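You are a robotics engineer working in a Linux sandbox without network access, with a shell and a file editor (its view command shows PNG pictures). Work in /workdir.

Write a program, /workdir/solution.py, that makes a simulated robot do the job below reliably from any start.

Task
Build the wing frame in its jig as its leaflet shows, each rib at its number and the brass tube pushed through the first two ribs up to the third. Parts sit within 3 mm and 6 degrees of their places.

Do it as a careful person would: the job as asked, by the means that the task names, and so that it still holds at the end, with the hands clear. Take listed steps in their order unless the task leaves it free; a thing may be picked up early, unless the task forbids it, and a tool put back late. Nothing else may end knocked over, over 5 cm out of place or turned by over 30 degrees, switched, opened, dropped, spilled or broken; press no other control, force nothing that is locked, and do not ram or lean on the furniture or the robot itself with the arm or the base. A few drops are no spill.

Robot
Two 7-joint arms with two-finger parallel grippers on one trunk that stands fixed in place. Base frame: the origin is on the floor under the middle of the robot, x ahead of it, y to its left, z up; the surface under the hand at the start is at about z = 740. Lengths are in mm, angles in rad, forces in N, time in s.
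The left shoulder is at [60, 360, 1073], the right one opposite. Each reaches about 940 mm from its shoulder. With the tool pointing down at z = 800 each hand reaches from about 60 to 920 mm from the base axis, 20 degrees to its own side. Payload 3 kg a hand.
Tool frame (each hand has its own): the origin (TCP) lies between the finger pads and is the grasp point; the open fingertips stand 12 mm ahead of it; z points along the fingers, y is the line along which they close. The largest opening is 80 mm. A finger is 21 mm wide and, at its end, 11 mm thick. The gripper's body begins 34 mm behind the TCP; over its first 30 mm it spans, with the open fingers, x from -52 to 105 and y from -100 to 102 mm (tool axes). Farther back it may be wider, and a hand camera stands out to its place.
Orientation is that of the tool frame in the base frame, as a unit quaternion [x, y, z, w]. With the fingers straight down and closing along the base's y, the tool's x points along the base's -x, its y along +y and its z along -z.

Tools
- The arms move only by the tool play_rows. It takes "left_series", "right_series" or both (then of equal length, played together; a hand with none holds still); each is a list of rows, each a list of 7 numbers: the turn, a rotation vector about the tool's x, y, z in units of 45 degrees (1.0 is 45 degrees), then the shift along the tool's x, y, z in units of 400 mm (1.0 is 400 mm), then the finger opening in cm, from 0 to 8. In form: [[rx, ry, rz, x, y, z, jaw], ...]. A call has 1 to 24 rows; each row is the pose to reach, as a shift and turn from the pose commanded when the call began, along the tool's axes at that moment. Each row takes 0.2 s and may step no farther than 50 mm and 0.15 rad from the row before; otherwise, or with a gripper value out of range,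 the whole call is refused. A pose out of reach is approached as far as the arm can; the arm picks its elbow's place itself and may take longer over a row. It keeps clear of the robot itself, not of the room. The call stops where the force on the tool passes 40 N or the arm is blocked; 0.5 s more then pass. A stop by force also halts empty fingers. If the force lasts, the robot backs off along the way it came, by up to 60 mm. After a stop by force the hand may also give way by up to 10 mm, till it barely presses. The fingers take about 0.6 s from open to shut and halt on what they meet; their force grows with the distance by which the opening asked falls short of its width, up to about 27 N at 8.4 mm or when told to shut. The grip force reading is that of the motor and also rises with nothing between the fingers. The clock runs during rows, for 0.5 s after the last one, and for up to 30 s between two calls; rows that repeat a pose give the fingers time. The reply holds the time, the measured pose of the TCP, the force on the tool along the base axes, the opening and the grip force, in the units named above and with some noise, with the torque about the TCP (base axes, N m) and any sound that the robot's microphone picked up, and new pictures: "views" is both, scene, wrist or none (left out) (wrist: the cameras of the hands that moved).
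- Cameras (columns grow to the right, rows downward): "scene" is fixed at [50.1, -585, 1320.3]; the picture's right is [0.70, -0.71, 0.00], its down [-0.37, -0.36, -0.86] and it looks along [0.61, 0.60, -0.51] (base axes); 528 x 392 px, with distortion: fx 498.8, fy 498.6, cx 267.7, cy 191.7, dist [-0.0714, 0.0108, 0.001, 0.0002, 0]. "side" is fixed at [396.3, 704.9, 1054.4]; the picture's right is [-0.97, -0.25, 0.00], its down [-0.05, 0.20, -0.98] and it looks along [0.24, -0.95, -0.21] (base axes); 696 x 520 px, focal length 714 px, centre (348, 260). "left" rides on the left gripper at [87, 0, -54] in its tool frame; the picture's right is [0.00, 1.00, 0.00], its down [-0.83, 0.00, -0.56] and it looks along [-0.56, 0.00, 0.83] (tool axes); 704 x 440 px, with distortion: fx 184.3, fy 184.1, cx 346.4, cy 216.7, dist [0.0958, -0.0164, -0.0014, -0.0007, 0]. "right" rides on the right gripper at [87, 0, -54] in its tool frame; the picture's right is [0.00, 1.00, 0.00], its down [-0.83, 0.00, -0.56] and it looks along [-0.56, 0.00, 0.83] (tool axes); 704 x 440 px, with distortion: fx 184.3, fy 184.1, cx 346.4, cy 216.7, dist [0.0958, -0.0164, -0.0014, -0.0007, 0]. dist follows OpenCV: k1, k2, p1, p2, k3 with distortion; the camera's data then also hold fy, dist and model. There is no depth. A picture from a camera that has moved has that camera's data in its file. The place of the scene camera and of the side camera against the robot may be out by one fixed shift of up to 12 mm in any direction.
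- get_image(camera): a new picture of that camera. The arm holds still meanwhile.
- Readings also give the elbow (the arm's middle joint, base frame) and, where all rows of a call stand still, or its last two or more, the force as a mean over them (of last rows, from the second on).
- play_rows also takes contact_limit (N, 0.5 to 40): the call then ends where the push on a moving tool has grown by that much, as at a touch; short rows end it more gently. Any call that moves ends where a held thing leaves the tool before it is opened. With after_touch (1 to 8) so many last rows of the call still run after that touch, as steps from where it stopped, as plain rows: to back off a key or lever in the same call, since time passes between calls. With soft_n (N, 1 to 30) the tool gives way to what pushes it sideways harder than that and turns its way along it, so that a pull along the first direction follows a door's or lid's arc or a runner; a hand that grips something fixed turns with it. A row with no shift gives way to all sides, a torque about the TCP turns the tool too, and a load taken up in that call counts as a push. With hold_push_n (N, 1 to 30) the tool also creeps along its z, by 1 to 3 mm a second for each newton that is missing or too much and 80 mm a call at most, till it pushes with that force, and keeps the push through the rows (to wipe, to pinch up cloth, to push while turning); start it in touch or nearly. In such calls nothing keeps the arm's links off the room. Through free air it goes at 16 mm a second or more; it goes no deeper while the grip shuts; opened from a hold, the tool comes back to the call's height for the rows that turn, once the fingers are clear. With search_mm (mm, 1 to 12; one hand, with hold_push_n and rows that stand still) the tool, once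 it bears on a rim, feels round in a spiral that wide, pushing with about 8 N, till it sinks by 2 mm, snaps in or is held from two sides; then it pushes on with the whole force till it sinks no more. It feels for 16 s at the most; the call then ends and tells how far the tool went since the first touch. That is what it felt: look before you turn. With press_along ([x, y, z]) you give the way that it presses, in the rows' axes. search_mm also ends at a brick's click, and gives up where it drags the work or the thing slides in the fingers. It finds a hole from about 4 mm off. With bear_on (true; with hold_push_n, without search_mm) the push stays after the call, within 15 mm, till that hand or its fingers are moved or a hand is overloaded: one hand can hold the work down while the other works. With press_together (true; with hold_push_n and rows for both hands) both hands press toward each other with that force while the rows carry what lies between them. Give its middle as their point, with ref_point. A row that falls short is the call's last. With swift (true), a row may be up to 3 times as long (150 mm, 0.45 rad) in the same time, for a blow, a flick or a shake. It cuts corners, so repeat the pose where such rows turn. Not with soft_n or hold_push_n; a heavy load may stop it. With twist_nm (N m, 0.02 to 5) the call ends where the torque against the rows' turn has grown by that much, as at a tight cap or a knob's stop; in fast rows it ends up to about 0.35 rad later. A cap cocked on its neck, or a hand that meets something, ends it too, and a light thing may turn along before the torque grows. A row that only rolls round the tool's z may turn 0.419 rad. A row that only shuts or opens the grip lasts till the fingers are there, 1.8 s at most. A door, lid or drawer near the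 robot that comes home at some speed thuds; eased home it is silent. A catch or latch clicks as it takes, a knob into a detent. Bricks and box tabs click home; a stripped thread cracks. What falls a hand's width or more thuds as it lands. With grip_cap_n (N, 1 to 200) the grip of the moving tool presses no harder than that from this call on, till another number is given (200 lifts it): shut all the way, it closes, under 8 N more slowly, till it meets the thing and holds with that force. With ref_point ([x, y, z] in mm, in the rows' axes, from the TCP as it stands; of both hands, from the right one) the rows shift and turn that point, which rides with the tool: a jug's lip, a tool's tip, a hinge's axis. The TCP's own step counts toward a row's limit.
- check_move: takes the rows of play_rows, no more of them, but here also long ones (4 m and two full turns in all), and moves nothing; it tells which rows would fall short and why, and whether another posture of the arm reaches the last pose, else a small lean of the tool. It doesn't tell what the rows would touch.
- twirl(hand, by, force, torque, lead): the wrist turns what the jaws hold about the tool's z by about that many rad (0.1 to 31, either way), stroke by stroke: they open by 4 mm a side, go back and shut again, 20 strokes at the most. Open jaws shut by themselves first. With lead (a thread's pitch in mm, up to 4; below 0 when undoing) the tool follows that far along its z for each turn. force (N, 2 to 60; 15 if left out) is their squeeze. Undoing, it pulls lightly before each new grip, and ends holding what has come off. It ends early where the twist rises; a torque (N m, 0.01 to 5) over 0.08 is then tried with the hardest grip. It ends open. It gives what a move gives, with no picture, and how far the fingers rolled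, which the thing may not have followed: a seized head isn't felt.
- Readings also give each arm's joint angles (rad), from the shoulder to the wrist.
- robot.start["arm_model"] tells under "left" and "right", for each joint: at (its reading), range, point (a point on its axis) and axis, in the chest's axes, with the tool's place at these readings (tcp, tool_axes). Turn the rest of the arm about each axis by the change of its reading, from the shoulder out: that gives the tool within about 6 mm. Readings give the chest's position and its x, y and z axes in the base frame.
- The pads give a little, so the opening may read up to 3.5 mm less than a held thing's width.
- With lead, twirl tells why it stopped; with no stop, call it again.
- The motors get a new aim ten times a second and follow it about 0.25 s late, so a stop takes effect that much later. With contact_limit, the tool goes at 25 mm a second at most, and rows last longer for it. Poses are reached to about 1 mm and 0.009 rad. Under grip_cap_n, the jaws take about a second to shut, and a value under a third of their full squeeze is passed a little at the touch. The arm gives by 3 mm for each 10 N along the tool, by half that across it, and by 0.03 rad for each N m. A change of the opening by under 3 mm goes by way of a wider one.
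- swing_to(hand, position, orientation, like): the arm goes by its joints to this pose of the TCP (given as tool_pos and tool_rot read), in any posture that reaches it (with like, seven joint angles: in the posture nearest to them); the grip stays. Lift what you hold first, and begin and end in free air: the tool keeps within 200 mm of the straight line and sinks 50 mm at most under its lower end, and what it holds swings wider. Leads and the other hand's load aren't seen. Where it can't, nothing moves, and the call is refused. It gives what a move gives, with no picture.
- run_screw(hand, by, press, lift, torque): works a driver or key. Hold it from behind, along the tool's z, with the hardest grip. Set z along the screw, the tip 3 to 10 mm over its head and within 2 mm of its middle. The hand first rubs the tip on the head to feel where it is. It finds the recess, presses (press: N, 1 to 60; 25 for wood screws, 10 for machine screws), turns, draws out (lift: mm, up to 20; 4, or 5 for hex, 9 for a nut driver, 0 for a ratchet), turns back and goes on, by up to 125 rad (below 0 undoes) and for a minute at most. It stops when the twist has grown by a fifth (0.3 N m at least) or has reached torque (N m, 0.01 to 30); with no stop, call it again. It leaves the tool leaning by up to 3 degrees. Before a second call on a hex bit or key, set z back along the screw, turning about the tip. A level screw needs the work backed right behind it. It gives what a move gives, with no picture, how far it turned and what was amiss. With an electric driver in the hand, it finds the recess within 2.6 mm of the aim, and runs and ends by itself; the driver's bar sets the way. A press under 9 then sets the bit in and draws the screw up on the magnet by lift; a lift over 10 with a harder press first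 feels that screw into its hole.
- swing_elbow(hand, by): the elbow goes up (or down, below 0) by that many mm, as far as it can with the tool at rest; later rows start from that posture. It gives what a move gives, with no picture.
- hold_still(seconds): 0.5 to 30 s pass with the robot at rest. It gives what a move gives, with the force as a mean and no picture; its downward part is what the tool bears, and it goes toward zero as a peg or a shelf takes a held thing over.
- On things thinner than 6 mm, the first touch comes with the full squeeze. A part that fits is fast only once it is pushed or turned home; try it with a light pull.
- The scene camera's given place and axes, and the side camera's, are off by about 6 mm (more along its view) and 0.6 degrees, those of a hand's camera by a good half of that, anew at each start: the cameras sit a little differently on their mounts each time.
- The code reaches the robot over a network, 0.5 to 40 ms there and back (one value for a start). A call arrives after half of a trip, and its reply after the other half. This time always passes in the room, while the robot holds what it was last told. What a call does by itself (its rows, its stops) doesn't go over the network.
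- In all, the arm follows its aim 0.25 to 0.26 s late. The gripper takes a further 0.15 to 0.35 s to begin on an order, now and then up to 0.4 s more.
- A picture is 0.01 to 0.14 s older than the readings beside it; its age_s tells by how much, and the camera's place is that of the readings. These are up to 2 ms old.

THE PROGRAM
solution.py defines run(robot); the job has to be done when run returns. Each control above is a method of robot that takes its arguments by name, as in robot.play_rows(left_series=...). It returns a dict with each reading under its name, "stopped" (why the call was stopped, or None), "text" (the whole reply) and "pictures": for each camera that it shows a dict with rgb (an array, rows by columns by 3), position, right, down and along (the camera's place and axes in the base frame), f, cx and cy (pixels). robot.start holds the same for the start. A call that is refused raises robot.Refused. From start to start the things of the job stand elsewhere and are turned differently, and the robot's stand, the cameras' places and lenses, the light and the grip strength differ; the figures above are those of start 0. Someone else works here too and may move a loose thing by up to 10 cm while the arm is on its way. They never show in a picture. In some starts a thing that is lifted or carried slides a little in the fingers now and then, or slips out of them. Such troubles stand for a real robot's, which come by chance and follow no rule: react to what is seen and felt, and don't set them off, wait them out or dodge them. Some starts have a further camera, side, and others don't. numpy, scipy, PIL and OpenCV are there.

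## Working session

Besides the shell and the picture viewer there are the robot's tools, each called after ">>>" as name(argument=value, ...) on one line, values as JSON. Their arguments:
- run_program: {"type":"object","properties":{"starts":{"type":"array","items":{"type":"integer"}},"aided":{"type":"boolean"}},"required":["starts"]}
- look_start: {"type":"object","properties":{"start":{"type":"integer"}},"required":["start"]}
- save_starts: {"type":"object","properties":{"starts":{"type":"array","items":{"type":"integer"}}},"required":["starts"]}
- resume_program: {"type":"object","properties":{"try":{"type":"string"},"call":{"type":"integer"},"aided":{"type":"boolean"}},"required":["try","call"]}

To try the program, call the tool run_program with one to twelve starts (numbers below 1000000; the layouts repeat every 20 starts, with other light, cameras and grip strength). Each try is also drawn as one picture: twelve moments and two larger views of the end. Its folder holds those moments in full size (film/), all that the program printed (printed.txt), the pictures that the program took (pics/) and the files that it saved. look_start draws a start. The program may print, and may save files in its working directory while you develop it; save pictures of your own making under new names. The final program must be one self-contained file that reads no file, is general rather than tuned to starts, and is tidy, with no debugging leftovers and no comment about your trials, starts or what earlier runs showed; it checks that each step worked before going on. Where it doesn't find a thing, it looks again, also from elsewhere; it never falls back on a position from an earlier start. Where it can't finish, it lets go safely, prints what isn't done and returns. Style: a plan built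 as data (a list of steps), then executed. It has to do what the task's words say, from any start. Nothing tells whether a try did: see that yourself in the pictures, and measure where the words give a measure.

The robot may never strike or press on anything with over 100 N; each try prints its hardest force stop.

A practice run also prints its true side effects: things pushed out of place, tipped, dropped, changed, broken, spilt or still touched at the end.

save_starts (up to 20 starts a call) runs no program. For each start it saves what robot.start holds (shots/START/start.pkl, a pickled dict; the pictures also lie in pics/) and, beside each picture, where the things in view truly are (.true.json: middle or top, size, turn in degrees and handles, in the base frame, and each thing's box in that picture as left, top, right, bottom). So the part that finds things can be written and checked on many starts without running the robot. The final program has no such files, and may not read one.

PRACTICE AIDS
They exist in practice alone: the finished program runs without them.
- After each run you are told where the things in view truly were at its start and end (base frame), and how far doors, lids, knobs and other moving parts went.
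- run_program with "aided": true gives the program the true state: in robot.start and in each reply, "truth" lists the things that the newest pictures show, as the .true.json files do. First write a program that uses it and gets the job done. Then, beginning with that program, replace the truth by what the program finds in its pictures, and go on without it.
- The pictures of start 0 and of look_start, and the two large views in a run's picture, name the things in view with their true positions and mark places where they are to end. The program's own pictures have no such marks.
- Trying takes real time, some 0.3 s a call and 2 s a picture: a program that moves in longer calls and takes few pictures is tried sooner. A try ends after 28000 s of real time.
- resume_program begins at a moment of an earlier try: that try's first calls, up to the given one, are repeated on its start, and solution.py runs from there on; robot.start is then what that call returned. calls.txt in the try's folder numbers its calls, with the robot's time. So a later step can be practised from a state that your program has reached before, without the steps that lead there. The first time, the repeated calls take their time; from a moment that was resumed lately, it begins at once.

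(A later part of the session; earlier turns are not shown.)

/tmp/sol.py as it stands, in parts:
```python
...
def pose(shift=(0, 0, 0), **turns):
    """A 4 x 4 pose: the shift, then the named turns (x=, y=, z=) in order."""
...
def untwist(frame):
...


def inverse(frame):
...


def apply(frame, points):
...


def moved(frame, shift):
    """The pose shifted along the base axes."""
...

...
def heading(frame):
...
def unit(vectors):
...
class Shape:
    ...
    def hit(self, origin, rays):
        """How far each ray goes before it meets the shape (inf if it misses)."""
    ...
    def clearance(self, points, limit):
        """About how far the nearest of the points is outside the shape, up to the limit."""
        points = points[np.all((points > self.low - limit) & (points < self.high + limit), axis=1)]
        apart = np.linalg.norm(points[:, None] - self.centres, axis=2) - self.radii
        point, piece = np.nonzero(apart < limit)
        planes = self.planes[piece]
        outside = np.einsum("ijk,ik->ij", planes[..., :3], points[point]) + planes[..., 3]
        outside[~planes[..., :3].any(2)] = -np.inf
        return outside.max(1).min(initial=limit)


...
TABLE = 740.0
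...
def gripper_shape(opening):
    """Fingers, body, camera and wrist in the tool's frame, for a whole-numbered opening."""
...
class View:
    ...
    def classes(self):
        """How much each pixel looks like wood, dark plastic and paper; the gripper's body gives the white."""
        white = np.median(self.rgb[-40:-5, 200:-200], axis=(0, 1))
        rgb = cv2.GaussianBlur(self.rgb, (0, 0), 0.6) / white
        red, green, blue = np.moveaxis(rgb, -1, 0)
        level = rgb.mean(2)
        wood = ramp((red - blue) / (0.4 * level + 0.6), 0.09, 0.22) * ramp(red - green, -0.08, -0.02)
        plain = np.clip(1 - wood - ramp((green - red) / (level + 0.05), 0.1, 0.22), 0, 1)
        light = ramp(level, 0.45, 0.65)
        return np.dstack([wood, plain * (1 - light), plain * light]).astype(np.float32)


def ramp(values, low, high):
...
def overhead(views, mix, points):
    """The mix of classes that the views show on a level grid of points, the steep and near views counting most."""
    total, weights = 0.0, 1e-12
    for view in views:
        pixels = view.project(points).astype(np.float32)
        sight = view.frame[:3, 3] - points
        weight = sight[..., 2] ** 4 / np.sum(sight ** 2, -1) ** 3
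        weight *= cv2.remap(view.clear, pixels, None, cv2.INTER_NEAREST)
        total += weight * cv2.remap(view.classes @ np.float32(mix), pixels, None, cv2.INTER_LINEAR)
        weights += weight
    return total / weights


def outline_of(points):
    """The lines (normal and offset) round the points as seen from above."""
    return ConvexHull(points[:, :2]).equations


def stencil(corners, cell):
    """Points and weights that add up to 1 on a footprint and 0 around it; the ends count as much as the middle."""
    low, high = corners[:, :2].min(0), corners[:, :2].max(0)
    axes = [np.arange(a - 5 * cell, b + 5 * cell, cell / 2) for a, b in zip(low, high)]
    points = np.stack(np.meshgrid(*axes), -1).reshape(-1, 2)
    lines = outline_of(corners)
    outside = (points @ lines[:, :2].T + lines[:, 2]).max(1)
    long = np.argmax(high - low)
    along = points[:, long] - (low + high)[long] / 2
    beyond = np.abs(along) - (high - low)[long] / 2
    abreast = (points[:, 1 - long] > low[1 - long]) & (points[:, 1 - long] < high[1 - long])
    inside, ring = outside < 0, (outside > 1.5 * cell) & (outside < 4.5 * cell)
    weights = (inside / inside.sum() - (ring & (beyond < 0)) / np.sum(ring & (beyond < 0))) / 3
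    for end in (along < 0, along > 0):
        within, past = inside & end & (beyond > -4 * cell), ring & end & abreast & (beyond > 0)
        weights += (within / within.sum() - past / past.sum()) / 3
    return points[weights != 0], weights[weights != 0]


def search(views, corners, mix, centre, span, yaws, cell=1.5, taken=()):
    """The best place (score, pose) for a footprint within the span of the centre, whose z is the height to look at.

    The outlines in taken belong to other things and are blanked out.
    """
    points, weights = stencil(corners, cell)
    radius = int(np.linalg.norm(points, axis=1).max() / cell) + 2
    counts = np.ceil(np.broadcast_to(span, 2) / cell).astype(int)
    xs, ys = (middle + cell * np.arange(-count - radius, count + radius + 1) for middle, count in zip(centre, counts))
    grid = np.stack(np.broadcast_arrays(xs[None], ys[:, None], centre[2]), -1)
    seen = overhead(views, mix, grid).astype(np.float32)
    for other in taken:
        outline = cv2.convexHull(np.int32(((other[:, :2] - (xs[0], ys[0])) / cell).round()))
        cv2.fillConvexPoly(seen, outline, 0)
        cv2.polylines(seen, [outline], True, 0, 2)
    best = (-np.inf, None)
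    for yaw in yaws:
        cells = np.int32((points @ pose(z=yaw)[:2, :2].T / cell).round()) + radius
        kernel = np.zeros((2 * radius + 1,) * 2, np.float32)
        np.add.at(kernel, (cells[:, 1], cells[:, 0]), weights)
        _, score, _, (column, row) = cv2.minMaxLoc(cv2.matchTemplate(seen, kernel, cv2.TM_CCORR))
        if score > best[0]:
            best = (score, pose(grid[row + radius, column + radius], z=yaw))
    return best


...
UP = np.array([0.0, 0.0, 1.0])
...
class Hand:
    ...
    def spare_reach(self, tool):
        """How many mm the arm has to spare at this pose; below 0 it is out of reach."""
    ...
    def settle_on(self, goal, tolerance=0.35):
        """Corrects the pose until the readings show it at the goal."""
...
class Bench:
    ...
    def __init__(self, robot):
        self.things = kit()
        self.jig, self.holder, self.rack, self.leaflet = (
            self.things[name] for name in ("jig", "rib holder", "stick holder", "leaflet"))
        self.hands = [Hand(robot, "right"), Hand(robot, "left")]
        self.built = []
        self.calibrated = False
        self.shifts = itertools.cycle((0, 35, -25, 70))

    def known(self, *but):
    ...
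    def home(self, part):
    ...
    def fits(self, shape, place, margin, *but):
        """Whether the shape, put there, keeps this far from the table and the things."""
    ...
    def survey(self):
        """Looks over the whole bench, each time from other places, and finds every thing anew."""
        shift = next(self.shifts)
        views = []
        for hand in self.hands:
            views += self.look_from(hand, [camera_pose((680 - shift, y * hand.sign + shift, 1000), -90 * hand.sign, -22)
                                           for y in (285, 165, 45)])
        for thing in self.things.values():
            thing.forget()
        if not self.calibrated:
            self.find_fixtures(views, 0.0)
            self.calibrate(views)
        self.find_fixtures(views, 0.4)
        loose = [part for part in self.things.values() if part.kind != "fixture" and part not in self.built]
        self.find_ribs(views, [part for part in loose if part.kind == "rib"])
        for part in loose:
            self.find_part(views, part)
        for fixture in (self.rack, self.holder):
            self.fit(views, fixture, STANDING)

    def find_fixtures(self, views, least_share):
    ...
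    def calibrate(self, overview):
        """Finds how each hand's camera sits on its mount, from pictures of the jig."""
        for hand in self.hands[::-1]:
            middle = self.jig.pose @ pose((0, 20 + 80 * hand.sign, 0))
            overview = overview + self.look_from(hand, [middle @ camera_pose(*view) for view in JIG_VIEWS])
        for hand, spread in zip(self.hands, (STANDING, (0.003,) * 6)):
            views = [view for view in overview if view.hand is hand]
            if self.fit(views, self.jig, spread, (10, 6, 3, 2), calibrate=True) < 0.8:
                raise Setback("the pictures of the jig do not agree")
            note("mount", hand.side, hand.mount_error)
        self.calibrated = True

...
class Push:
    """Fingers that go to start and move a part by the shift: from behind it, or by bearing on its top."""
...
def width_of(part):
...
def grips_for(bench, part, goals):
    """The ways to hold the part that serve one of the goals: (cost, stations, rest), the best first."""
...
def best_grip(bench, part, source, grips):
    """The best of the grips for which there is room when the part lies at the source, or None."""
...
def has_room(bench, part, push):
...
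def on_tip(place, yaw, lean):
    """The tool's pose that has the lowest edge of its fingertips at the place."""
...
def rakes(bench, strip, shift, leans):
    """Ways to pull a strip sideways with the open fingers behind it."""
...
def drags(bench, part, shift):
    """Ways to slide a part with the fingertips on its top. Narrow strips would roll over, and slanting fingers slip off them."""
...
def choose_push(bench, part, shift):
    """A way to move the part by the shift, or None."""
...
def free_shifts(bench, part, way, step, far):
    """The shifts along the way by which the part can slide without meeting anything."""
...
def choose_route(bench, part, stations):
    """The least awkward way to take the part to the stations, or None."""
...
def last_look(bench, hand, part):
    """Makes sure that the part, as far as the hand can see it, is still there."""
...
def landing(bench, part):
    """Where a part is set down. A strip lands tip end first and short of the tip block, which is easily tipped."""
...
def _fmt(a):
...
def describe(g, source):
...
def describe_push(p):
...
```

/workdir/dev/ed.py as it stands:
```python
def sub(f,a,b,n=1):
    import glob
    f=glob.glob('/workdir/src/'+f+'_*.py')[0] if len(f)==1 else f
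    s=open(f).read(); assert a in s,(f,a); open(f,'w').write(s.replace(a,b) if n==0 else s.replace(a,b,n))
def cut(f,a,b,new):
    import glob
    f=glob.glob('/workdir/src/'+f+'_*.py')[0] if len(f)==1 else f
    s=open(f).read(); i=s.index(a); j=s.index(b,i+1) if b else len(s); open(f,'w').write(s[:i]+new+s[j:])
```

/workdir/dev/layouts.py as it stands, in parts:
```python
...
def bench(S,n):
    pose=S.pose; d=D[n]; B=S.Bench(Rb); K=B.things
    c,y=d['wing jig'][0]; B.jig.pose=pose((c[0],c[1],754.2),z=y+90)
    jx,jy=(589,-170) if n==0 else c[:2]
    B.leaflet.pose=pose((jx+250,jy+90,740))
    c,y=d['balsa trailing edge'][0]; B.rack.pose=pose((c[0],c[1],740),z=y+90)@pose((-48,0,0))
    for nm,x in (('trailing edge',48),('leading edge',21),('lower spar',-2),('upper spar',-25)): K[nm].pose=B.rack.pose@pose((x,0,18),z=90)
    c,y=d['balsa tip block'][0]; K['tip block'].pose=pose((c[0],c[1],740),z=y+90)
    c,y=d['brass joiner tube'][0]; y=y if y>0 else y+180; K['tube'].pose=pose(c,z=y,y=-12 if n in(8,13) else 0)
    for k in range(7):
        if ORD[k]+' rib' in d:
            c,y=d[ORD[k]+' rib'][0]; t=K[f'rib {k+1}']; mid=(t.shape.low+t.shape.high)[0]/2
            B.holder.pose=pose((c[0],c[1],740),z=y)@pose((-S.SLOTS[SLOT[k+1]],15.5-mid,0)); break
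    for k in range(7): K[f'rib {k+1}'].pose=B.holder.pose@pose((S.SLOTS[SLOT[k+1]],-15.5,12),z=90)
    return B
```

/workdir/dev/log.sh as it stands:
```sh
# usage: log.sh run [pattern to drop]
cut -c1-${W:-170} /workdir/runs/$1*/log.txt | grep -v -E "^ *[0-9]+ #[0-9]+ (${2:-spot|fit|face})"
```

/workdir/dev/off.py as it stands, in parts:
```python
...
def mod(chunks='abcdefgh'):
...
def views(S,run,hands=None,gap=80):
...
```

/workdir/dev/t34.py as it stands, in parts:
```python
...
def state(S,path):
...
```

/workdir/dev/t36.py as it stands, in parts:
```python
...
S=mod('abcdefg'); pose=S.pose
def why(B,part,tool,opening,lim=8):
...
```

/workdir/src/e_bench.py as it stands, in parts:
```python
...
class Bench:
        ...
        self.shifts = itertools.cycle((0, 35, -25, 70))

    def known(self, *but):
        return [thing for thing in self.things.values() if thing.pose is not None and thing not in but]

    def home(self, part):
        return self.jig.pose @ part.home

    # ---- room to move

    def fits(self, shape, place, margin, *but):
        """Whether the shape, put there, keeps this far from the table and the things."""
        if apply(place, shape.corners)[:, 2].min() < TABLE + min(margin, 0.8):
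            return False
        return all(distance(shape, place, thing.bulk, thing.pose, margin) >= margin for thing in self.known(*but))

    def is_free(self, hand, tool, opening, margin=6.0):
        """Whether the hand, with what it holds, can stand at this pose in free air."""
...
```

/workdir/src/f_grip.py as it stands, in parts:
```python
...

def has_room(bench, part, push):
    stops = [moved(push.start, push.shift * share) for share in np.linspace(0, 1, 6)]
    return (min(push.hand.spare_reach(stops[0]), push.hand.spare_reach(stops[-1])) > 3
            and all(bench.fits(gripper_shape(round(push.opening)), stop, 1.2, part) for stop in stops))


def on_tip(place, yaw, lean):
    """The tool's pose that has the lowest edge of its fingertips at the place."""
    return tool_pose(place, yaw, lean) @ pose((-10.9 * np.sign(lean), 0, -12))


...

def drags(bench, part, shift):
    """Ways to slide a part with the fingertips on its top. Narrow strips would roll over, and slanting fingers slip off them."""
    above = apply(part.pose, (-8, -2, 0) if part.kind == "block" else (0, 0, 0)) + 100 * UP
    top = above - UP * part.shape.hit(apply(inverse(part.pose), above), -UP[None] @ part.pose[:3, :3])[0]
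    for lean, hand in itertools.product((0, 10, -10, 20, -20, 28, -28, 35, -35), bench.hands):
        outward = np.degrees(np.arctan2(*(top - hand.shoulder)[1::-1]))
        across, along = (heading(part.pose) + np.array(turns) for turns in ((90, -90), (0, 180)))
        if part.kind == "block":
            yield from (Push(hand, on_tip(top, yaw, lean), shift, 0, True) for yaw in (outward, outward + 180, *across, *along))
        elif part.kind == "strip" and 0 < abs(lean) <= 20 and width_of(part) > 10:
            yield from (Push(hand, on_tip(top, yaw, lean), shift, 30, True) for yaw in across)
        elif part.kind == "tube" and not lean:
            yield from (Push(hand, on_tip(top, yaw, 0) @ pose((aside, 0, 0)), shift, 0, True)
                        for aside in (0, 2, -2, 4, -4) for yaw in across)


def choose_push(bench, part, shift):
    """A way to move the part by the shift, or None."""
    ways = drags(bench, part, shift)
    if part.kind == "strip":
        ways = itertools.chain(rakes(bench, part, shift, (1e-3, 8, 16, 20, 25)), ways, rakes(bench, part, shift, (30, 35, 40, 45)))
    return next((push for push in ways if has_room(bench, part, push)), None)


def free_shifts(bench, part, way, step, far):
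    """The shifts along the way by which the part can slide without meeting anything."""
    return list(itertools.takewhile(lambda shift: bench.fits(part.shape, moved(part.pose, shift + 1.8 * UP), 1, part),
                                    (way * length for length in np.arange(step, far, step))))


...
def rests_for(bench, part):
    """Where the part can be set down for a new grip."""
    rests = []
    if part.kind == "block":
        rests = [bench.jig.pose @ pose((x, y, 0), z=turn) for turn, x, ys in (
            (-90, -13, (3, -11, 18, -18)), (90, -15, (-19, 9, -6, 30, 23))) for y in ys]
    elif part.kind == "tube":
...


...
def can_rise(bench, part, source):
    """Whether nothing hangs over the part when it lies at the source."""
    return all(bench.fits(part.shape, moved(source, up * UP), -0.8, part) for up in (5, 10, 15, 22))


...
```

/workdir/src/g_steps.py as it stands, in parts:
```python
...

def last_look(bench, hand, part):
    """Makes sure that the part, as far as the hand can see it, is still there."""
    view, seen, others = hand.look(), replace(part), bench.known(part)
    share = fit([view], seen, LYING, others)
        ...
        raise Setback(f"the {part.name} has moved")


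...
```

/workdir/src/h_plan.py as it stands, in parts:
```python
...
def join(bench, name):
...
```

```bash
cd /workdir/dev; cat > t37.py <<'EOF'
from t36 import *
for path in ('027_start41/state_279.pkl','027_start34/state_324.pkl','027_start36/state_306.pkl'):
    B=state(S,path); p=B.things['trailing edge']; print(path,S._fmt(B.leaflet.pose),S._fmt(B.rack.pose),S._fmt(p.pose))
    u=B.things['upper spar']; u.pose=S.moved(u.pose,(-9,0,0))
    R=B.hands[0]; shift=np.array([-50.,0,0])
    for along in (0,-40,-75):
      for lean in (10,15,20,25,30):
        top=S.apply(p.pose,(along,0,3.7))
        t=S.on_tip(top,0,lean); print('drag',along,lean,'%.0f'%R.spare_reach(t),why(B,p,t,30),'|',why(B,p,S.moved(t,shift),30))
    for push in S.rakes(B,p,shift,(20,25,30,35,40,45,50)):
        if push.hand is R and push.start[2,3]<775 : 
            w=why(B,p,push.start,80)
            if '-' not in w: print(S.describe_push(push),S._fmt(push.start[:3,3]),'%.0f'%R.spare_reach(push.start),w,'|',why(B,p,S.moved(push.start,shift),80),S.has_room(B,p,push))
EOF
python t37.py
```

```text
027_start41/state_279.pkl [887.14 20.06 740.00 | -0.00 -0.00 0.09] [823.98 -69.71 740.00 | -0.00 -0.00 -0.03] [872.31 -69.85 757.89 | -0.00 -0.00 90.04]
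drag 0 10 -45 stick holder 4.5 leaflet 2.9 tbl 21.6 | stick holder 4.5 tbl 21.6
drag 0 15 -30 stick holder 4.5 leaflet 4.2 tbl 21.6 | stick holder 4.5 tbl 21.6
drag 0 20 -17 stick holder 4.5 leaflet 5.6 tbl 21.6 | stick holder 4.5 tbl 21.6
drag 0 25 -6 stick holder 4.5 leaflet 7.2 upper spar 6.7 tbl 21.6 | stick holder 4.5 tbl 21.6
drag 0 30 5 stick holder 4.5 upper spar 1.9 tbl 21.4 | jig 7.3 stick holder 4.5 tbl 21.4
drag -40 10 -32 stick holder 6.4 leaflet 3.0 tbl 21.6 | stick holder 6.4 tbl 21.6
drag -40 15 -17 stick holder 6.4 leaflet 4.3 tbl 21.6 | stick holder 6.4 tbl 21.6
drag -40 20 -4 stick holder 6.4 leaflet 5.7 tbl 21.6 | stick holder 6.4 tbl 21.6
drag -40 25 8 stick holder 6.4 leaflet 7.2 upper spar 6.7 tbl 21.6 | stick holder 6.4 tbl 21.6
drag -40 30 18 stick holder -1.5 upper spar 1.8 tbl 21.4 | jig 7.3 stick holder 6.4 tbl 21.4
drag -75 10 -22 leaflet 3.0 tbl 21.6 |  tbl 21.6
drag -75 15 -8 leaflet 4.3 tbl 21.6 |  tbl 21.6
drag -75 20 6 leaflet 5.7 tbl 21.6 |  tbl 21.6
drag -75 25 18 leaflet 7.2 upper spar 6.6 tbl 21.6 |  tbl 21.6
drag -75 30 28 upper spar 1.7 tbl 21.4 | jig 7.2 tbl 21.4
rake:R y-180 l-45 by(-52 0) (884.55 -94.84 773.08) 19 stick holder 4.7 leaflet 0.5 tbl 16.9 | stick holder 4.4 upper spar 5.6 tbl 16.9 False
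rake:R y-180 l-45 by(-52 0) (884.52 -44.84 773.08) 2 stick holder 4.5 leaflet 0.4 tbl 16.9 | stick holder 4.4 upper spar 5.6 tbl 16.9 False
rake:R y-180 l-45 by(-52 0) (884.54 -69.84 773.08) 11 stick holder 1.9 leaflet 0.5 tbl 16.9 | stick holder 0.4 upper spar 5.6 tbl 16.9 False
rake:R y-180 l-50 by(-52 0) (883.64 -94.84 772.95) 22 stick holder 3.1 leaflet 1.9 tbl 16.9 | stick holder 0.4 upper spar 2.6 tbl 16.9 False
rake:R y-180 l-50 by(-52 0) (883.61 -44.84 772.95) 5 stick holder 3.2 leaflet 1.9 tbl 16.9 | stick holder 0.5 upper spar 2.6 tbl 16.9 False
rake:R y-180 l-50 by(-52 0) (883.63 -69.84 772.95) 14 stick holder 1.9 leaflet 1.9 tbl 16.9 | stick holder 0.4 upper spar 2.6 tbl 16.9 False
027_start34/state_324.pkl [886.30 -29.24 740.00 | -0.00 -0.00 -0.37] [821.06 -122.95 740.00 | -0.00 -0.00 -0.55] [869.75 -123.34 757.61 | -0.00 -0.00 89.53]
drag 0 10 -26 stick holder 4.5 leaflet 3.5 tbl 21.3 | stick holder 4.2 tbl 21.3
drag 0 15 -11 stick holder 4.5 leaflet 4.8 tbl 21.3 | stick holder 4.2 tbl 21.3
drag 0 20 2 stick holder 4.5 leaflet 6.2 tbl 21.3 | stick holder 4.2 tbl 21.3
drag 0 25 14 stick holder 4.5 leaflet 7.8 upper spar 6.3 tube 4.5 tbl 21.3 | stick holder 4.2 tbl 21.3
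drag 0 30 24 stick holder 4.5 upper spar 1.5 tube -3.7 tbl 21.1 | jig 7.3 stick holder 4.2 tbl 21.1
drag -40 10 -15 stick holder 6.6 leaflet 3.6 tbl 21.3 | stick holder 6.1 tbl 21.3
drag -40 15 -0 stick holder 6.6 leaflet 4.9 tbl 21.3 | stick holder 6.0 tbl 21.3
drag -40 20 13 stick holder 6.6 leaflet 6.3 tbl 21.3 | stick holder 6.0 tbl 21.3
drag -40 25 25 stick holder 6.5 leaflet 7.8 upper spar 6.3 tube 4.9 tbl 21.3 | stick holder 6.0 tbl 21.3
drag -40 30 35 stick holder -1.8 upper spar 1.4 tube -3.3 tbl 21.1 | jig 7.2 stick holder 6.0 tbl 21.1
drag -75 10 -7 leaflet 3.6 tbl 21.3 |  tbl 21.3
drag -75 15 8 leaflet 4.9 tbl 21.3 |  tbl 21.3
drag -75 20 22 leaflet 6.3 tbl 21.3 |  tbl 21.3
drag -75 25 33 leaflet 7.9 upper spar 6.2 tube 5.5 tbl 21.3 |  tbl 21.3
drag -75 30 43 upper spar 1.4 tube 3.7 tbl 21.1 | jig 7.2 tbl 21.1
rake:R y180 l-45 by(-52 0) (881.77 -148.44 772.80) 37 stick holder 4.5 leaflet 1.2 tbl 16.6 | stick holder 3.9 upper spar 5.4 tube 6.5 tbl 16.6 False
rake:R y180 l-45 by(-52 0) (882.18 -98.45 772.80) 22 stick holder 4.7 leaflet 1.1 tbl 16.6 | stick holder 4.0 upper spar 5.3 tube 6.1 tbl 16.6 False
rake:R y180 l-45 by(-52 0) (881.97 -123.45 772.80) 30 stick holder 1.9 leaflet 1.1 tbl 16.6 | stick holder 0.1 upper spar 5.4 tube 6.3 tbl 16.6 False
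rake:R y180 l-50 by(-52 0) (880.86 -148.44 772.67) 39 stick holder 2.6 leaflet 2.6 tbl 16.6 | stick holder -0.0 upper spar 2.2 tube 3.1 tbl 16.6 False
rake:R y180 l-50 by(-52 0) (881.27 -98.44 772.67) 25 stick holder 2.7 leaflet 2.5 tbl 16.6 | stick holder 0.1 upper spar 2.2 tube 2.7 tbl 16.6 False
rake:R y180 l-50 by(-52 0) (881.06 -123.44 772.67) 32 stick holder 1.9 leaflet 2.5 tbl 16.6 | stick holder 0.1 upper spar 2.2 tube 2.9 tbl 16.6 False
027_start36/state_306.pkl [886.70 -129.00 740.00 | -0.00 -0.00 -0.60] [825.12 -220.24 740.00 | -0.00 -0.00 -0.12] [873.38 -220.33 758.23 | -0.00 -0.00 90.04]
drag 0 10 -7 stick holder 4.6 leaflet 0.7 tbl 21.9 | stick holder 4.5 tbl 21.9
drag 0 15 8 stick holder 4.6 leaflet 2.0 tbl 21.9 | stick holder 4.5 tbl 21.9
drag 0 20 22 stick holder 4.6 leaflet 3.4 tbl 21.9 | stick holder 4.5 tbl 21.9
drag 0 25 34 stick holder 4.6 leaflet 4.9 upper spar 7.0 tbl 21.9 | stick holder 4.5 tbl 21.9
drag 0 30 44 stick holder 4.6 leaflet 6.5 upper spar 2.3 tbl 21.7 | jig 7.8 stick holder 4.5 tbl 21.7
drag -40 10 -1 stick holder 6.5 leaflet 0.3 tbl 21.9 | stick holder 6.4 tbl 21.9
drag -40 15 14 stick holder 6.5 leaflet 1.6 tbl 21.9 | stick holder 6.4 tbl 21.9
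drag -40 20 28 stick holder 6.5 leaflet 3.0 tbl 21.9 | stick holder 6.4 tbl 21.9
drag -40 25 40 stick holder 6.5 leaflet 4.5 upper spar 7.0 tbl 21.9 | stick holder 6.4 tbl 21.9
drag -40 30 50 stick holder -1.1 leaflet 6.1 upper spar 2.2 tbl 21.7 | jig 7.8 stick holder 6.4 tbl 21.7
drag -75 10 3 leaflet -0.0 tbl 21.9 |  tbl 21.9
drag -75 15 18 leaflet 1.3 tbl 21.9 |  tbl 21.9
drag -75 20 31 leaflet 2.7 tbl 21.9 |  tbl 21.9
drag -75 25 43 leaflet 4.2 upper spar 7.0 tbl 21.9 |  tbl 21.9
drag -75 30 53 leaflet 5.8 upper spar 2.2 tbl 21.7 | jig 7.9 tbl 21.7
```

```bash
cd /workdir; W=150 sh dev/log.sh 027_start36 'face|STATE|ribs|press ' | head -24; grep -h -A1 -B1 "mount left" runs/02[2-7]*/log.txt | grep -E "fit jig|mount" | cut -c1-110 | paste - - | awk '{$1="";$2="";print}' | cut -c1-200; cat dev/off.py
```

```text
   4 #0 STEP find the jig and the parts 0
  25 #18 spot jig 0.84 [638.00 -224.00 754.20 | 0.00 0.00 0.00]
  26 #18 fit jig 6 0.56 [638.44 -224.64 754.20 | 0.00 0.00 0.37]
  26 #18 fit jig 6 0.05 [637.16 -221.01 754.20 | 0.00 0.00 179.88]
  27 #18 spot stick holder 0.42 [828.43 -223.49 740.00 | 0.00 0.00 0.00]
  27 #18 fit stick holder 6 0.40 [826.43 -223.61 740.00 | 0.00 0.00 0.36]
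  27 #18 spot rib holder 0.52 [674.00 40.00 740.00 | 0.00 0.00 0.00]
  28 #18 fit rib holder 6 0.38 [677.69 41.14 740.00 | 0.00 0.00 -1.15]
  28 #18 fit leaflet 6 0.16 [907.70 -143.37 740.00 | 0.00 -0.00 6.21]
  58 #42 fit jig 8 0.95 [639.31 -220.06 754.20 | 0.00 -0.00 -0.11]
  58 #42 mount right [-0.49 2.66 4.49 | -0.11 -0.13 0.52]
  59 #42 fit jig 6 0.79 [639.31 -220.06 754.20 | -0.00 -0.00 -0.10]
  59 #42 SETBACK the pictures of the jig do not agree 
  80 #58 spot jig 0.76 [638.00 -218.00 754.20 | 0.00 0.00 0.00]
  82 #58 fit jig 6 0.96 [639.27 -219.95 754.20 | 0.00 -0.00 -0.03]
  83 #58 fit jig 6 0.06 [638.44 -212.54 754.20 | 0.00 -0.00 -179.75]
  84 #58 spot stick holder 0.41 [825.27 -220.05 740.00 | 0.00 0.00 0.00]
  84 #58 fit stick holder 6 0.33 [824.86 -219.93 740.00 | 0.00 0.00 0.11]
  86 #58 spot rib holder 0.61 [676.00 38.00 740.00 | 0.00 0.00 0.00]
  86 #58 fit rib holder 6 0.67 [675.43 38.54 740.00 | 0.00 0.00 -0.76]
  88 #58 fit leaflet 6 0.67 [888.31 -129.09 740.00 | -0.00 0.00 -0.27]
 118 #82 fit jig 8 0.95 [639.08 -220.04 754.20 | 0.00 -0.00 -0.01]
 118 #82 mount right [-0.90 2.49 4.49 | -0.12 0.04 0.48]
 119 #82 fit jig 6 0.89 [639.08 -220.04 754.20 | -0.00 -0.00 -0.00]
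  fit jig 7 0.93 [638.49 -119.43 754.20 | 0.00 0.00 0.00] moved [0.00 -0.00 0.00 | -0.00 0.00 -0.01] 73 #42 mount left [3.14 0.68 -1.13 | 0.05 0.28 0.10]
  fit jig 7 0.94 [538.87 -169.82 754.20 | 0.00 0.00 0.00] moved [-0.00 0.00 0.00 | 0.00 -0.00 0.01] 68 #41 mount left [-1.87 0.49 0.34 | -0.15 -0.21 -0.13]
  fit jig 7 0.93 [588.96 -119.76 754.20 | 0.00 -0.00 0.05] moved [-0.00 0.00 -0.00 | 0.00 -0.00 0.01] 70 #41 mount left [-0.13 3.33 5.45 | 0.16 -0.08 0.15]
  fit jig 7 0.90 [588.71 -170.16 754.20 | -0.00 0.00 0.03] moved [-0.00 0.00 0.00 | 0.00 0.00 0.00] 61 #41 mount left [0.63 -6.40 1.01 | 0.06 0.42 -0.15]
  fit jig 7 0.91 [538.26 -220.41 754.20 | -0.00 -0.00 0.07] moved [0.00 0.00 -0.00 | -0.00 0.00 -0.00] 56 #43 mount left [2.24 -3.03 -7.19 | -0.24 0.27 -0.23]
  fit jig 6 0.87 [638.96 -220.05 754.20 | -0.00 0.00 0.01] moved [-0.00 0.00 -0.00 | -0.00 -0.00 0.00] 65 #41 mount left [-5.54 -1.50 -5.69 | -0.42 0.20 -0.20]
  fit jig 7 0.93 [574.06 -191.22 754.19 | -0.00 0.00 6.79] 63 #41 mount left [-1.36 0.10 0.71 | -0.36 -0.26 0.09]
  fit jig 7 0.87 [639.04 -69.96 754.20 | 0.00 -0.00 0.01] 70 #41 mount left [0.90 4.87 -3.99 | -0.11 0.30 0.14]
  fit jig 7 0.88 [588.83 -120.08 754.20 | 0.00 -0.00 0.02] 69 #40 mount left [0.56 0.96 2.41 | 0.04 0.25 -0.23]
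  fit jig 6 0.90 [638.27 -219.95 754.20 | 0.00 0.00 0.04] 68 #42 mount left [-2.58 -3.11 1.86 | -0.49 0.18 0.19]
  fit jig 7 0.85 [589.12 -169.64 754.19 | 0.00 -0.00 -0.02] 70 #41 mount left [3.07 1.27 -0.24 | -0.03 -0.38 -0.05]
  fit jig 6 0.81 [639.09 -220.14 754.20 | -0.00 -0.00 -0.03] 63 #42 mount left [0.81 0.72 5.47 | -0.63 -0.06 -0.04]
  fit jig 7 0.87 [639.09 -69.97 754.20 | 0.00 -0.00 0.05] 64 #41 mount left [0.80 4.86 -4.09 | -0.11 0.31 0.11]
  fit jig 6 0.92 [638.35 -219.88 754.20 | 0.00 0.00 -0.08] 65 #42 mount left [-2.23 -2.48 1.73 | -0.36 0.13 0.21]
  fit jig 6 0.81 [639.33 -220.06 754.20 | -0.00 -0.00 -0.08] 65 #42 mount left [0.91 1.00 5.68 | -0.60 -0.04 -0.07]
  fit jig 7 0.94 [589.10 -119.69 754.20 | 0.00 -0.00 0.03] 66 #41 mount left [-0.04 3.58 5.51 | 0.20 -0.10 0.18]
  fit jig 6 0.91 [638.33 -219.98 754.20 | 0.00 0.00 0.04] 58 #42 mount left [-2.59 -3.05 1.89 | -0.48 0.18 0.19]
  fit jig 7 0.89 [589.20 -169.59 754.19 | 0.00 -0.00 -0.04] 65 #41 mount left [2.72 1.50 -0.15 | -0.02 -0.32 -0.02]
  fit jig 7 0.91 [638.48 -120.28 754.19 | -0.00 0.00 0.02] 68 #43 mount left [1.12 1.34 -11.46 | 0.13 0.39 0.05]
  fit jig 6 0.89 [639.08 -220.04 754.20 | -0.00 -0.00 -0.00] 119 #82 mount left [1.14 1.10 5.67 | -0.52 -0.10 0.03]
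  fit jig 7 0.93 [637.87 -69.77 754.20 | -0.00 0.00 -0.00] 69 #41 mount left [-1.01 -0.65 -1.27 | -0.27 0.01 -0.22]
  fit jig 7 0.97 [588.84 -119.77 754.20 | 0.00 0.00 0.06] 69 #41 mount left [-0.13 3.18 5.23 | 0.14 -0.09 0.21]
import sys,json,glob,os,pickle,types,time
import numpy as np, cv2
from PIL import Image
np.set_printoptions(precision=2,suppress=True,linewidth=170)
def src(chunks='abcde'):
    return ''.join(open(f).read() for f in sorted(glob.glob('/workdir/src/*.py')) if os.path.basename(f)[0] in chunks)
def mod(chunks='abcdefgh'):
    m=types.ModuleType('sol'); sys.modules['sol']=m; t=src(chunks)+open('/workdir/dev/notes.py').read().replace('open("log.txt", "w")','__import__("sys").stdout'); open('/tmp/sol.py','w').write(t); exec(compile(t,'/tmp/sol.py','exec'),m.__dict__); return m
MOUNT=None
def views(S,run,hands=None,gap=80):
    hands=hands or {s:types.SimpleNamespace(side=s,gap=gap,tool=None,mount_error=np.eye(4)) for s in ('left','right')}
    M=S.twist(np.array([87,0,-53.4,-0.467,-0.468,1.519])); out=[]
    for f in sorted(glob.glob(run+'/pics/*.png')):
        n=os.path.basename(f)[:-4]; side=n.split('_')[1]
        if side not in hands or n.startswith('000'): continue
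        p=json.load(open(f[:-4]+'.json')); p['rgb']=np.array(Image.open(f).convert('RGB'))
        G=S.pose(p['position']); G[:3,:3]=np.transpose([p['right'],p['down'],p['along']])
        hands[side].tool=G@S.inverse(M)
        v=S.View(hands[side],p); v.name=n; out.append(v)
    return out
def grid(ims,cols,f='/workdir/pics/sheet.png'):
    ims=[np.clip(i,0,255).astype(np.uint8) for i in ims]; h=max(i.shape[0] for i in ims); w=max(i.shape[1] for i in ims)
    ims=[np.pad(i,((0,h+2-i.shape[0]),(0,w+2-i.shape[1]),(0,0))) for i in ims]
    while len(ims)%cols: ims.append(0*ims[0])
    Image.fromarray(np.vstack([np.hstack(ims[i:i+cols]) for i in range(0,len(ims),cols)])).save(f)
def overlay(S,v,things,others=(),sc=2,mask=False):
    im=cv2.resize((255*(v.rgb/255.)**0.75).astype(np.uint8),None,fx=sc,fy=sc,interpolation=cv2.INTER_CUBIC)
    if mask:
        m=cv2.resize(v.clear,None,fx=sc,fy=sc,interpolation=cv2.INTER_NEAREST); im[m==0]=(im[m==0]*[1,.6,1]).astype(np.uint8)
    for t in things:
        smp=S.outline_samples(v,t,[o for o in others if o is not t]); p,px,n,g=S.find_edges(v,t,smp,2,False)
        uv=v.project(S.apply(t.pose,p)); g=g&(abs(np.sum((px-uv)*n,1))<1)
        for u,k in zip(uv,g): cv2.circle(im,tuple(np.round((u+.5)*sc-.5).astype(int)),1,(0,255,255) if k else (255,0,0),-1)
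    return im
```

```bash
cd /workdir/dev; cat > /tmp/e7.py <<'EOF'
from ed import *
sub('c','''"""How much each pixel looks like wood, dark plastic and paper; the gripper's body gives the white."""''',
 '''"""How much each pixel looks like wood, dark plastic, paper and the mat; the gripper's body gives the white."""''')
sub('c','''        plain = np.clip(1 - wood - ramp((green - red) / (level + 0.05), 0.1, 0.22), 0, 1)
        light = ramp(level, 0.45, 0.65)
        return np.dstack([wood, plain * (1 - light), plain * light]).astype(np.float32)''',
'''        mat = ramp((green - red) / (level + 0.05), 0.1, 0.22)
        plain, light = np.clip(1 - wood - mat, 0, 1), ramp(level, 0.45, 0.65)
        return np.dstack([wood, plain * (1 - light), plain * light, mat]).astype(np.float32)''')
sub('c','view.classes @ np.float32(mix)','view.classes[..., :len(mix)] @ np.float32(mix)')
sub('c','''def outline_of(points):
    """The lines (normal and offset) round the points as seen from above."""
    return ConvexHull(points[:, :2]).equations
''','''def level_grid(xs, ys, z):
    return np.stack(np.broadcast_arrays(xs[None], ys[:, None], z), -1)


def outside(points, region):
    """How far each point lies outside the outline of the region's points, as seen from above."""
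    lines = ConvexHull(region[:, :2]).equations
    return (points[..., :2] @ lines[:, :2].T + lines[:, 2]).max(-1)


def find_mat(views):
    """The corners of the green mat that covers the bench, as far as it is near."""
    grid = level_grid(np.arange(350, 1000, 4), np.arange(-600, 600, 4), TABLE)
    green = cv2.morphologyEx(np.uint8(overhead(views, (0, 0, 0, 1), grid) > 0.5), cv2.MORPH_OPEN, np.ones((4, 4)))
    points = grid[green > 0]
    return points[ConvexHull(points[:, :2]).vertices]
''')
sub('c','''    lines = outline_of(corners)
    outside = (points @ lines[:, :2].T + lines[:, 2]).max(1)
''','''    out = outside(points, corners)
''')
sub('c','inside, ring = outside < 0, (outside > 1.5 * cell) & (outside < 4.5 * cell)','inside, ring = out < 0, (out > 1.5 * cell) & (out < 4.5 * cell)')
sub('c','grid = np.stack(np.broadcast_arrays(xs[None], ys[:, None], centre[2]), -1)','grid = level_grid(xs, ys, centre[2])')
sub('a','''        outside = np.einsum("ijk,ik->ij", planes[..., :3], points[point]) + planes[..., 3]
        outside[~planes[..., :3].any(2)] = -np.inf
        return outside.max(1).min(initial=limit)''','''        heights = np.einsum("ijk,ik->ij", planes[..., :3], points[point]) + planes[..., 3]
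        heights[~planes[..., :3].any(2)] = -np.inf
        return heights.max(1).min(initial=limit)''')
sub('e','calibrate=True) < 0.8:','calibrate=True) < 0.7:')
sub('e','''        self.find_fixtures(views, 0.4)
''','''        self.find_fixtures(views, 0.4)
        self.mat = find_mat(views)
''')
sub('e','''        self.built = []
''','''        self.built = []
        self.mat = None
''')
EOF
PYTHONPATH=. python /tmp/e7.py; cat > t38.py <<'EOF'
from off import *
S=mod('abcdefg'); ims=[]
for run in sys.argv[1:]:
    V=[v for v in views(S,'/workdir/runs/'+run)][:6]
    m=S.find_mat(V); print(run,[v.name for v in V],m[:,:2].astype(int).tolist())
    g=S.level_grid(np.arange(350,1000,2),np.arange(-600,600,2),740.)
    o=S.overhead(V,(0,0,0,1),g); im=np.dstack([S.overhead(V,(1,0,0),g),o,S.overhead(V,(0,0,1),g)])*255
    im=np.ascontiguousarray(im.astype(np.uint8)); cv2.polylines(im,[np.int32((m[:,:2]-(350,-600))/2)],True,(255,255,255)); ims.append(im[::-1])
grid(ims,len(ims))
EOF
python t38.py 027_start32 027_start41 025_start20 027_start34
```

```text
027_start32 ['007_right', '009_right', '011_right', '019_left', '021_left', '023_left'] [[506, -132], [510, -448], [534, -452], [638, -456], [746, -456], [998, -448], [998, 192], [978, 196], [926, 196], [506, 192]]
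027_start41 ['007_right', '009_right', '011_right', '019_left', '021_left', '023_left'] [[998, -392], [998, 340], [634, 460], [610, 460], [510, 344], [506, 252], [506, -172], [510, -448], [518, -452], [618, -456], [754, -456], [858, -452], [894, -448]]
025_start20 ['007_right', '009_right', '011_right', '019_left', '021_left', '023_left'] [[458, 240], [458, -448], [526, -452], [634, -456], [730, -456], [842, -452], [938, -448], [998, -444], [998, 248], [846, 248], [462, 244]]
027_start34 ['007_right', '009_right', '011_right', '019_left', '021_left', '023_left'] [[502, -244], [506, -452], [570, -456], [766, -456], [850, -452], [998, -440], [998, 292], [778, 292], [514, 288], [510, 284], [502, -76]]
```

View /workdir/pics/sheet.png

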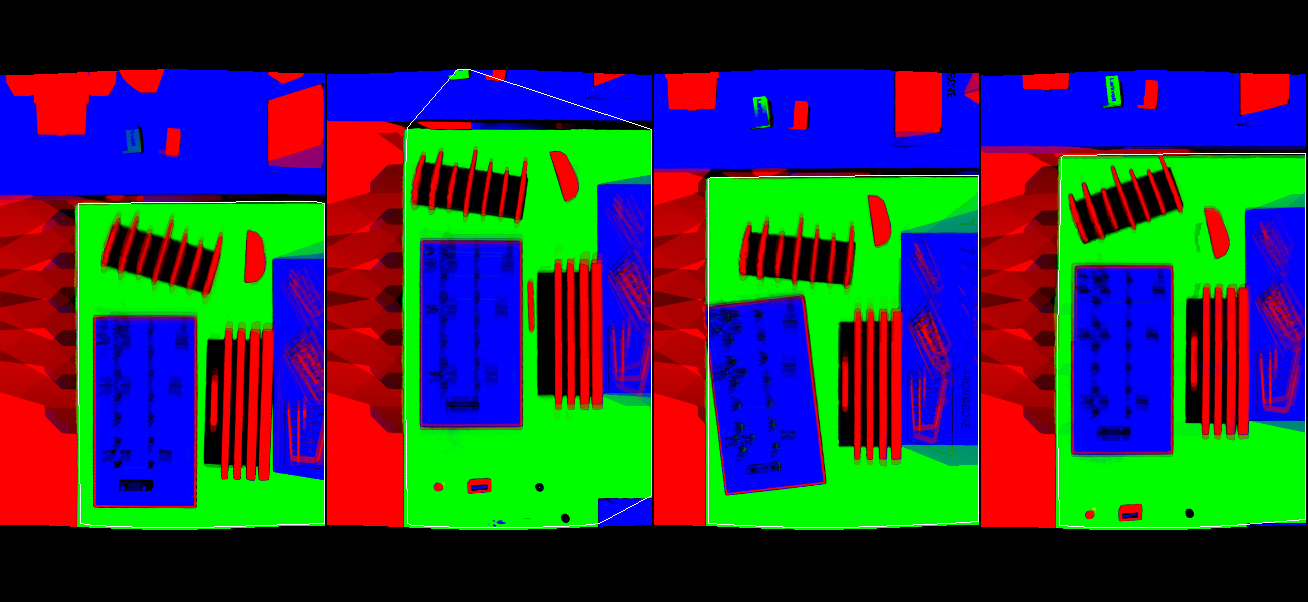

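```bash
cd /workdir/dev; cat > /tmp/e8.py <<'EOF'
from ed import *
sub('c','''    points = grid[green > 0]
''','''    patches = cv2.connectedComponents(green)[1]
    points = grid[patches == 1 + np.argmax(np.bincount(patches.ravel())[1:])]
''')
sub('f','''    return list(itertools.takewhile(lambda shift: bench.fits(part.shape, moved(part.pose, shift + 1.8 * UP), 1, part),
                                    (way * length for length in np.arange(step, far, step))))
''','''    def overhang(shift):
        return max(0, outside(apply(part.pose, part.shape.corners) + shift, bench.mat).max())

    def is_clear(shift):
        return bench.fits(part.shape, moved(part.pose, shift + 1.8 * UP), 1, part) and overhang(shift) <= overhang(0)
    return list(itertools.takewhile(is_clear, (way * length for length in np.arange(step, far, step))))
''')
sub('f','''    """Whether nothing hangs over the part when it lies at the source."""
    return all(bench.fits(part.shape, moved(source, up * UP), -0.8, part) for up in (5, 10, 15, 22))
''','''    """Whether no other part hangs over the part when it lies at the source."""
    return all(bench.fits(part.shape, moved(source, up * UP), -0.8, part, bench.holder, bench.rack) for up in (5, 10, 15, 22))
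''')
sub('f','''(-90, -13, (3, -11, 18, -18)), (90, -15, (-19, 9, -6, 30, 23))) for y in ys]''','''(-90, -13, (3, -11, 18, -18, 47, 91)), (90, -15, (-19, 9, -6, 30, 23, 69, 82))) for y in ys]''')
EOF
PYTHONPATH=. python /tmp/e8.py; cat >> layouts.py <<'EOF'
_bench=bench
def bench(S,n):
    B=_bench(S,n); jx,jy=(589,-170) if n==0 else B.jig.pose[:2,3]
    B.mat=np.array([(x,y,740.) for x in (jx-132,998) for y in (-450,jy+413)]); return B
EOF
cat > t39.py <<'EOF'
from layouts import *
S=mod('abcdefg'); pose=S.pose
B=bench(S,12); p=B.things['tip block']; home=B.home(p)
direct=S.grips_for(B,p,[(0,[home],None)])
for turn,x in ((-90,-13),(90,-15)):
    for y in range(-40,135,3):
        rest=B.jig.pose@pose((x,y,0),z=turn)
        if not B.fits(p.shape,S.moved(rest,1.8*S.UP),1,p): continue
        g=S.best_grip(B,p,rest,direct)
        gs=S.grips_for(B,p,[(0,[rest],rest)])
        L=sorted({(S.describe(S.replace(q,tool=rest@S.inverse(q.hold)),rest).split(' l')[0]) for q in gs if q.hand.side=='left'})
        if g and L: print(turn,y,S.describe(g,rest),L)
EOF
python t39.py
```

```text
-90 -19 Rf x-24 z18.0 l0 r0 o42 c17 ['L x-24 z18.0']
-90 -16 Rf x-24 z18.0 l0 r0 o35 c22 ['L x-24 z18.0']
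-90 -13 Rf x-17 z18.0 l0 r0 o35 c17 ['L x-17 z18.0']
-90 -10 Rf x-17 z18.0 l0 r0 o42 c12 ['L x-17 z18.0']
-90 2 Rf x-3 z15.0 l0 r0 o38 c9 ['L x-3 z15.0', 'L x-3 z18.0']
-90 5 Rf x-3 z15.0 l0 r0 o35 c12 ['L x-3 z15.0', 'L x-3 z18.0']
-90 95 Rf x-3 z18.0 l0 r0 o32 c23 ['L x-3 z18.0']
90 -7 R x12 z18.0 l0 r0 o42 c11 ['Lf x12 z18.0']
```

```bash
cd /workdir/dev; cat > /tmp/e9.py <<'EOF'
from ed import *
cut('f','def drags(','def choose_push(','''def drags(bench, part, shift):
    """Ways to slide a part with the fingertips on its top. Narrow strips would roll over."""
    def top_at(x, y):
        above = apply(part.pose, (x, y, 0)) + 100 * UP
        return above - UP * part.shape.hit(apply(inverse(part.pose), above), -UP[None] @ part.pose[:3, :3])[0]

    across, along = (heading(part.pose) + np.array(turns) for turns in ((90, -90), (0, 180)))
    if part.kind == "block":
        for lean, hand in itertools.product((0, 10, -10, 20, -20, 28, -28, 35, -35), bench.hands):
            outward = np.degrees(np.arctan2(*(part.middle - hand.shoulder)[1::-1]))
            yield from (Push(hand, on_tip(top_at(-8, -2), yaw, lean), shift, 0, True)
                        for yaw in (outward, outward + 180, *across, *along))
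    elif part.kind == "strip" and width_of(part) > 10:
        for lean, hand, x, yaw in itertools.product((10, -10, 20, -20, 24, -24), bench.hands, (0, -75, 75), across):
            yield Push(hand, on_tip(top_at(x, 0), yaw, lean), shift, 30, True)
    elif part.kind == "tube":
        for hand, aside, yaw in itertools.product(bench.hands, (0, 2, -2, 4, -4), across):
            yield Push(hand, on_tip(top_at(0, 0), yaw, 0) @ pose((aside, 0, 0)), shift, 0, True)


''')
cut('f','def has_room(','def on_tip(','''def has_room(bench, part, push, margin):
    stops = [moved(push.start, push.shift * share) for share in np.linspace(0, 1, 6)]
    return (min(push.hand.spare_reach(stops[0]), push.hand.spare_reach(stops[-1])) > 3 * margin
            and all(bench.fits(gripper_shape(round(push.opening)), stop, margin, part) for stop in stops))


''')
cut('f','def choose_push(','def free_shifts(','''def choose_push(bench, part, shift):
    """A way to move the part by the shift that has not been tried yet, or None."""
    ways = drags(bench, part, shift)
    if part.kind == "strip":
        ways = itertools.chain(rakes(bench, part, shift, (1e-3, 8, 16, 20, 25)), ways, rakes(bench, part, shift, (35, 45)))
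    fresh = (push for push in ways if not bench.has_tried(push.start))
    return next((push for margin, pushes in zip((2.5, 1.0), itertools.tee(fresh))
                 for push in pushes if has_room(bench, part, push, margin)), None)


''')
sub('e','''        self.built = []
''','''        self.built = []
        self.tried = []
''')
sub('e','''    # ---- room to move
''','''    def has_tried(self, tool):
        """Whether fingers have set to work at about this pose before."""
        steps = [untwist(inverse(tool) @ earlier) for earlier in self.tried]
        return any(np.linalg.norm(step[:3]) < 5 and np.linalg.norm(step[3:]) < 0.05 for step in steps)

    # ---- room to move
''')
sub('g','''    last_look(bench, hand, part)
    hand.settle_on(moved(start, (7''','''    last_look(bench, hand, part)
    bench.tried.append(start)
    hand.settle_on(moved(start, (7''')
EOF
PYTHONPATH=. python /tmp/e9.py; cat > mc.py <<'EOF'
# python mc.py what trials layouts...   what: block | moved | strips | tube
from layouts import *
S=mod('abcdefg'); pose=S.pose
out=[]
S.note=lambda *a: out.append(' '.join(map(S._fmt,a[2:])))
rng=np.random.default_rng(int(os.environ.get('SEED',0)))
ORDER=['tip block','lower spar','leading edge','trailing edge',*[f'rib {k}' for k in range(1,8)],'upper spar','tube']
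def noisy(P,xy,z,yaw): return S.moved(P,(*rng.normal(0,xy,2),rng.normal(0,z)))@pose(z=rng.normal(0,yaw))
def believe(B,T):
    for n,P in T.items():
        t=B.things[n]
        t.pose=noisy(P,1.0,0,.3) if n=='leaflet' else noisy(P,.5,0,.15) if t.kind=='fixture' else noisy(P,.35,.25,.15)
    for t in B.built: t.pose=B.home(t)
def fetch(B,T,p,st):
    for _ in range(6):
        believe(B,T); r=S.choose_route(B,p,st)
        if not r: out.append('NONE'); continue
        if r.push:
            B.tried.append(r.push.start); sh=(r.source-p.pose)[:3,3]*(1,1,0) if p.kind!='tube' else r.push.shift
            T[p.name]=noisy(S.moved(T[p.name],sh-S.unit(sh)*rng.uniform(0,5)),.7,0,1.0 if p.kind!='strip' else .2)
        elif r.grip.rest is not None: T[p.name]=r.grip.rest
        else: return True
    return False
what=sys.argv[1]
for n in map(int,sys.argv[3:]):
  for k in range(int(sys.argv[2])):
    B=bench(S,n); K=B.things; t0=time.time(); out.clear(); b=K['tip block']
    while what=='moved':
        d=rng.uniform(-100,100,2); P=S.moved(b.pose,(*d,0))@pose(z=rng.normal(0,3))
        if 50<np.hypot(*d)<100 and B.fits(b.shape,S.moved(P,2*S.UP),8,b) and S.outside(S.apply(P,b.shape.corners),B.mat).max()<0 and P[0,3]<870: b.pose=P; break
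    T={t.name:t.pose for t in B.known()}; start=b.pose; ok=True
    for nm in ORDER:
        p=K[nm]; home=B.home(p)
        st=[home,S.landing(B,p)] if nm!='tube' else [home@pose((x,0,0)) for x in (42,96)]
        if nm=='trailing edge': T['upper spar']=T['upper spar']@pose((0,9,0))
        if nm[:3] in dict(block='tip',moved='tip',strips='low lea tra upp',tube='tub',ribs='rib')[what]: ok&=fetch(B,T,p,st)
        T.pop(nm); p.pose=home; B.built.append(p)
    txt=re.sub(r'\.\d\d|None| r0| l0| z9.5|\.0','',' | '.join(out))
    if not ok or 'NONE' in out or os.environ.get('V'): print(n,'ok' if ok else 'FAIL','%.0fs'%(time.time()-t0),'(%.0f %.0f %.0f)'%(*start[:2,3],S.heading(start)),txt[:260],flush=True)
EOF
(V=1 python mc.py block 3 12 16 > /tmp/a.txt &) ; V=1 python mc.py block 3 0 14 > /tmp/b.txt; sleep 20; cat /tmp/a.txt /tmp/b.txt
```

```text
12 ok 6s (852 85 87) 42 R x-3 z18 l16 r5 o37 c26 drag:L y161 l-28 by(-48 -83) | 29 R x-17 z18 l16 o42 c19 drag:R y26 l20 by(-10 -6) | 19 R x-17 z18 l8 r5 o44 c20 
12 ok 6s (852 85 87) 42 R x-24 z18 l8 r5 o44 c26 drag:L y161 l-28 by(-48 -83) | 26 R x-3 z18 l8 r5 o44 c15 drag:R y26 l20 by(-21 -12) | 15 R x-3 z18 l8 r5 o44 c15 
12 ok 8s (852 85 87) NONE | 42 R x-3 z18 l16 r5 o37 c26 drag:L y161 l-28 by(-48 -83) | 29 R x-17 z18 l8 r5 o44 c20 drag:R y26 l20 by(-10 -6) | 21 R x-17 z18 l8 r5 o44 c21 
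16 ok 4s (842 1 80) 30 R x-17 z18 l8 r5 o44 c18 drag:R y-155 l-35 by(-42 -24) | 16 R x-17 z18 l16 o42 c17 
16 ok 4s (842 1 80) 30 R x-17 z18 l8 r5 o44 c17 drag:R y-155 l-28 by(-42 -24) | 18 R x-17 z18 l8 r5 o44 c18 
16 ok 4s (842 1 80) 30 R x-17 z18 l8 r5 o44 c17 drag:R y-155 l-28 by(-42 -24) | 19 R x-17 z18 l8 r5 o44 c19 
0 ok 7s (796 156 98) 42 Lf x-17 z18 o42 c31 REST drag:L y-16 by(-12 21) | 31 Lf x-17 z18 o42 c31 REST  | 13 R x-17 z18 o35 c13 
0 ok 7s (796 156 98) 42 Lf x-17 z18 o42 c31 REST drag:L y-15 by(-12 21) | 33 Lf x-17 z18 l8 o42 c34 REST  | 10 R x-17 z18 o38 c10 
0 ok 9s (796 156 98) 42 Lf x-17 z18 o42 c31 REST drag:L y-15 by(-12 21) | 31 Lf x-17 z18 o42 c31 REST  | 17 R x-17 z18 o33 c18 
14 ok 7s (830 137 103) 44 Lf x-17 z18 o42 c31 REST drag:L y-16 l10 by(-42 24) | 31 Lf x-17 z18 o42 c31 REST  | 13 R x-17 z18 o35 c13 
14 ok 7s (830 137 103) 44 Lf x-17 z18 o42 c31 REST drag:L y-16 l10 by(-42 24) | 31 Lf x-17 z18 o42 c31 REST  | 13 R x-17 z18 o35 c13 
14 ok 7s (830 137 103) 44 Lf x-17 z18 o42 c31 REST drag:L y-16 l10 by(-42 24) | 31 Lf x-17 z18 o42 c31 REST  | 17 R x-17 z18 o33 c18 
```

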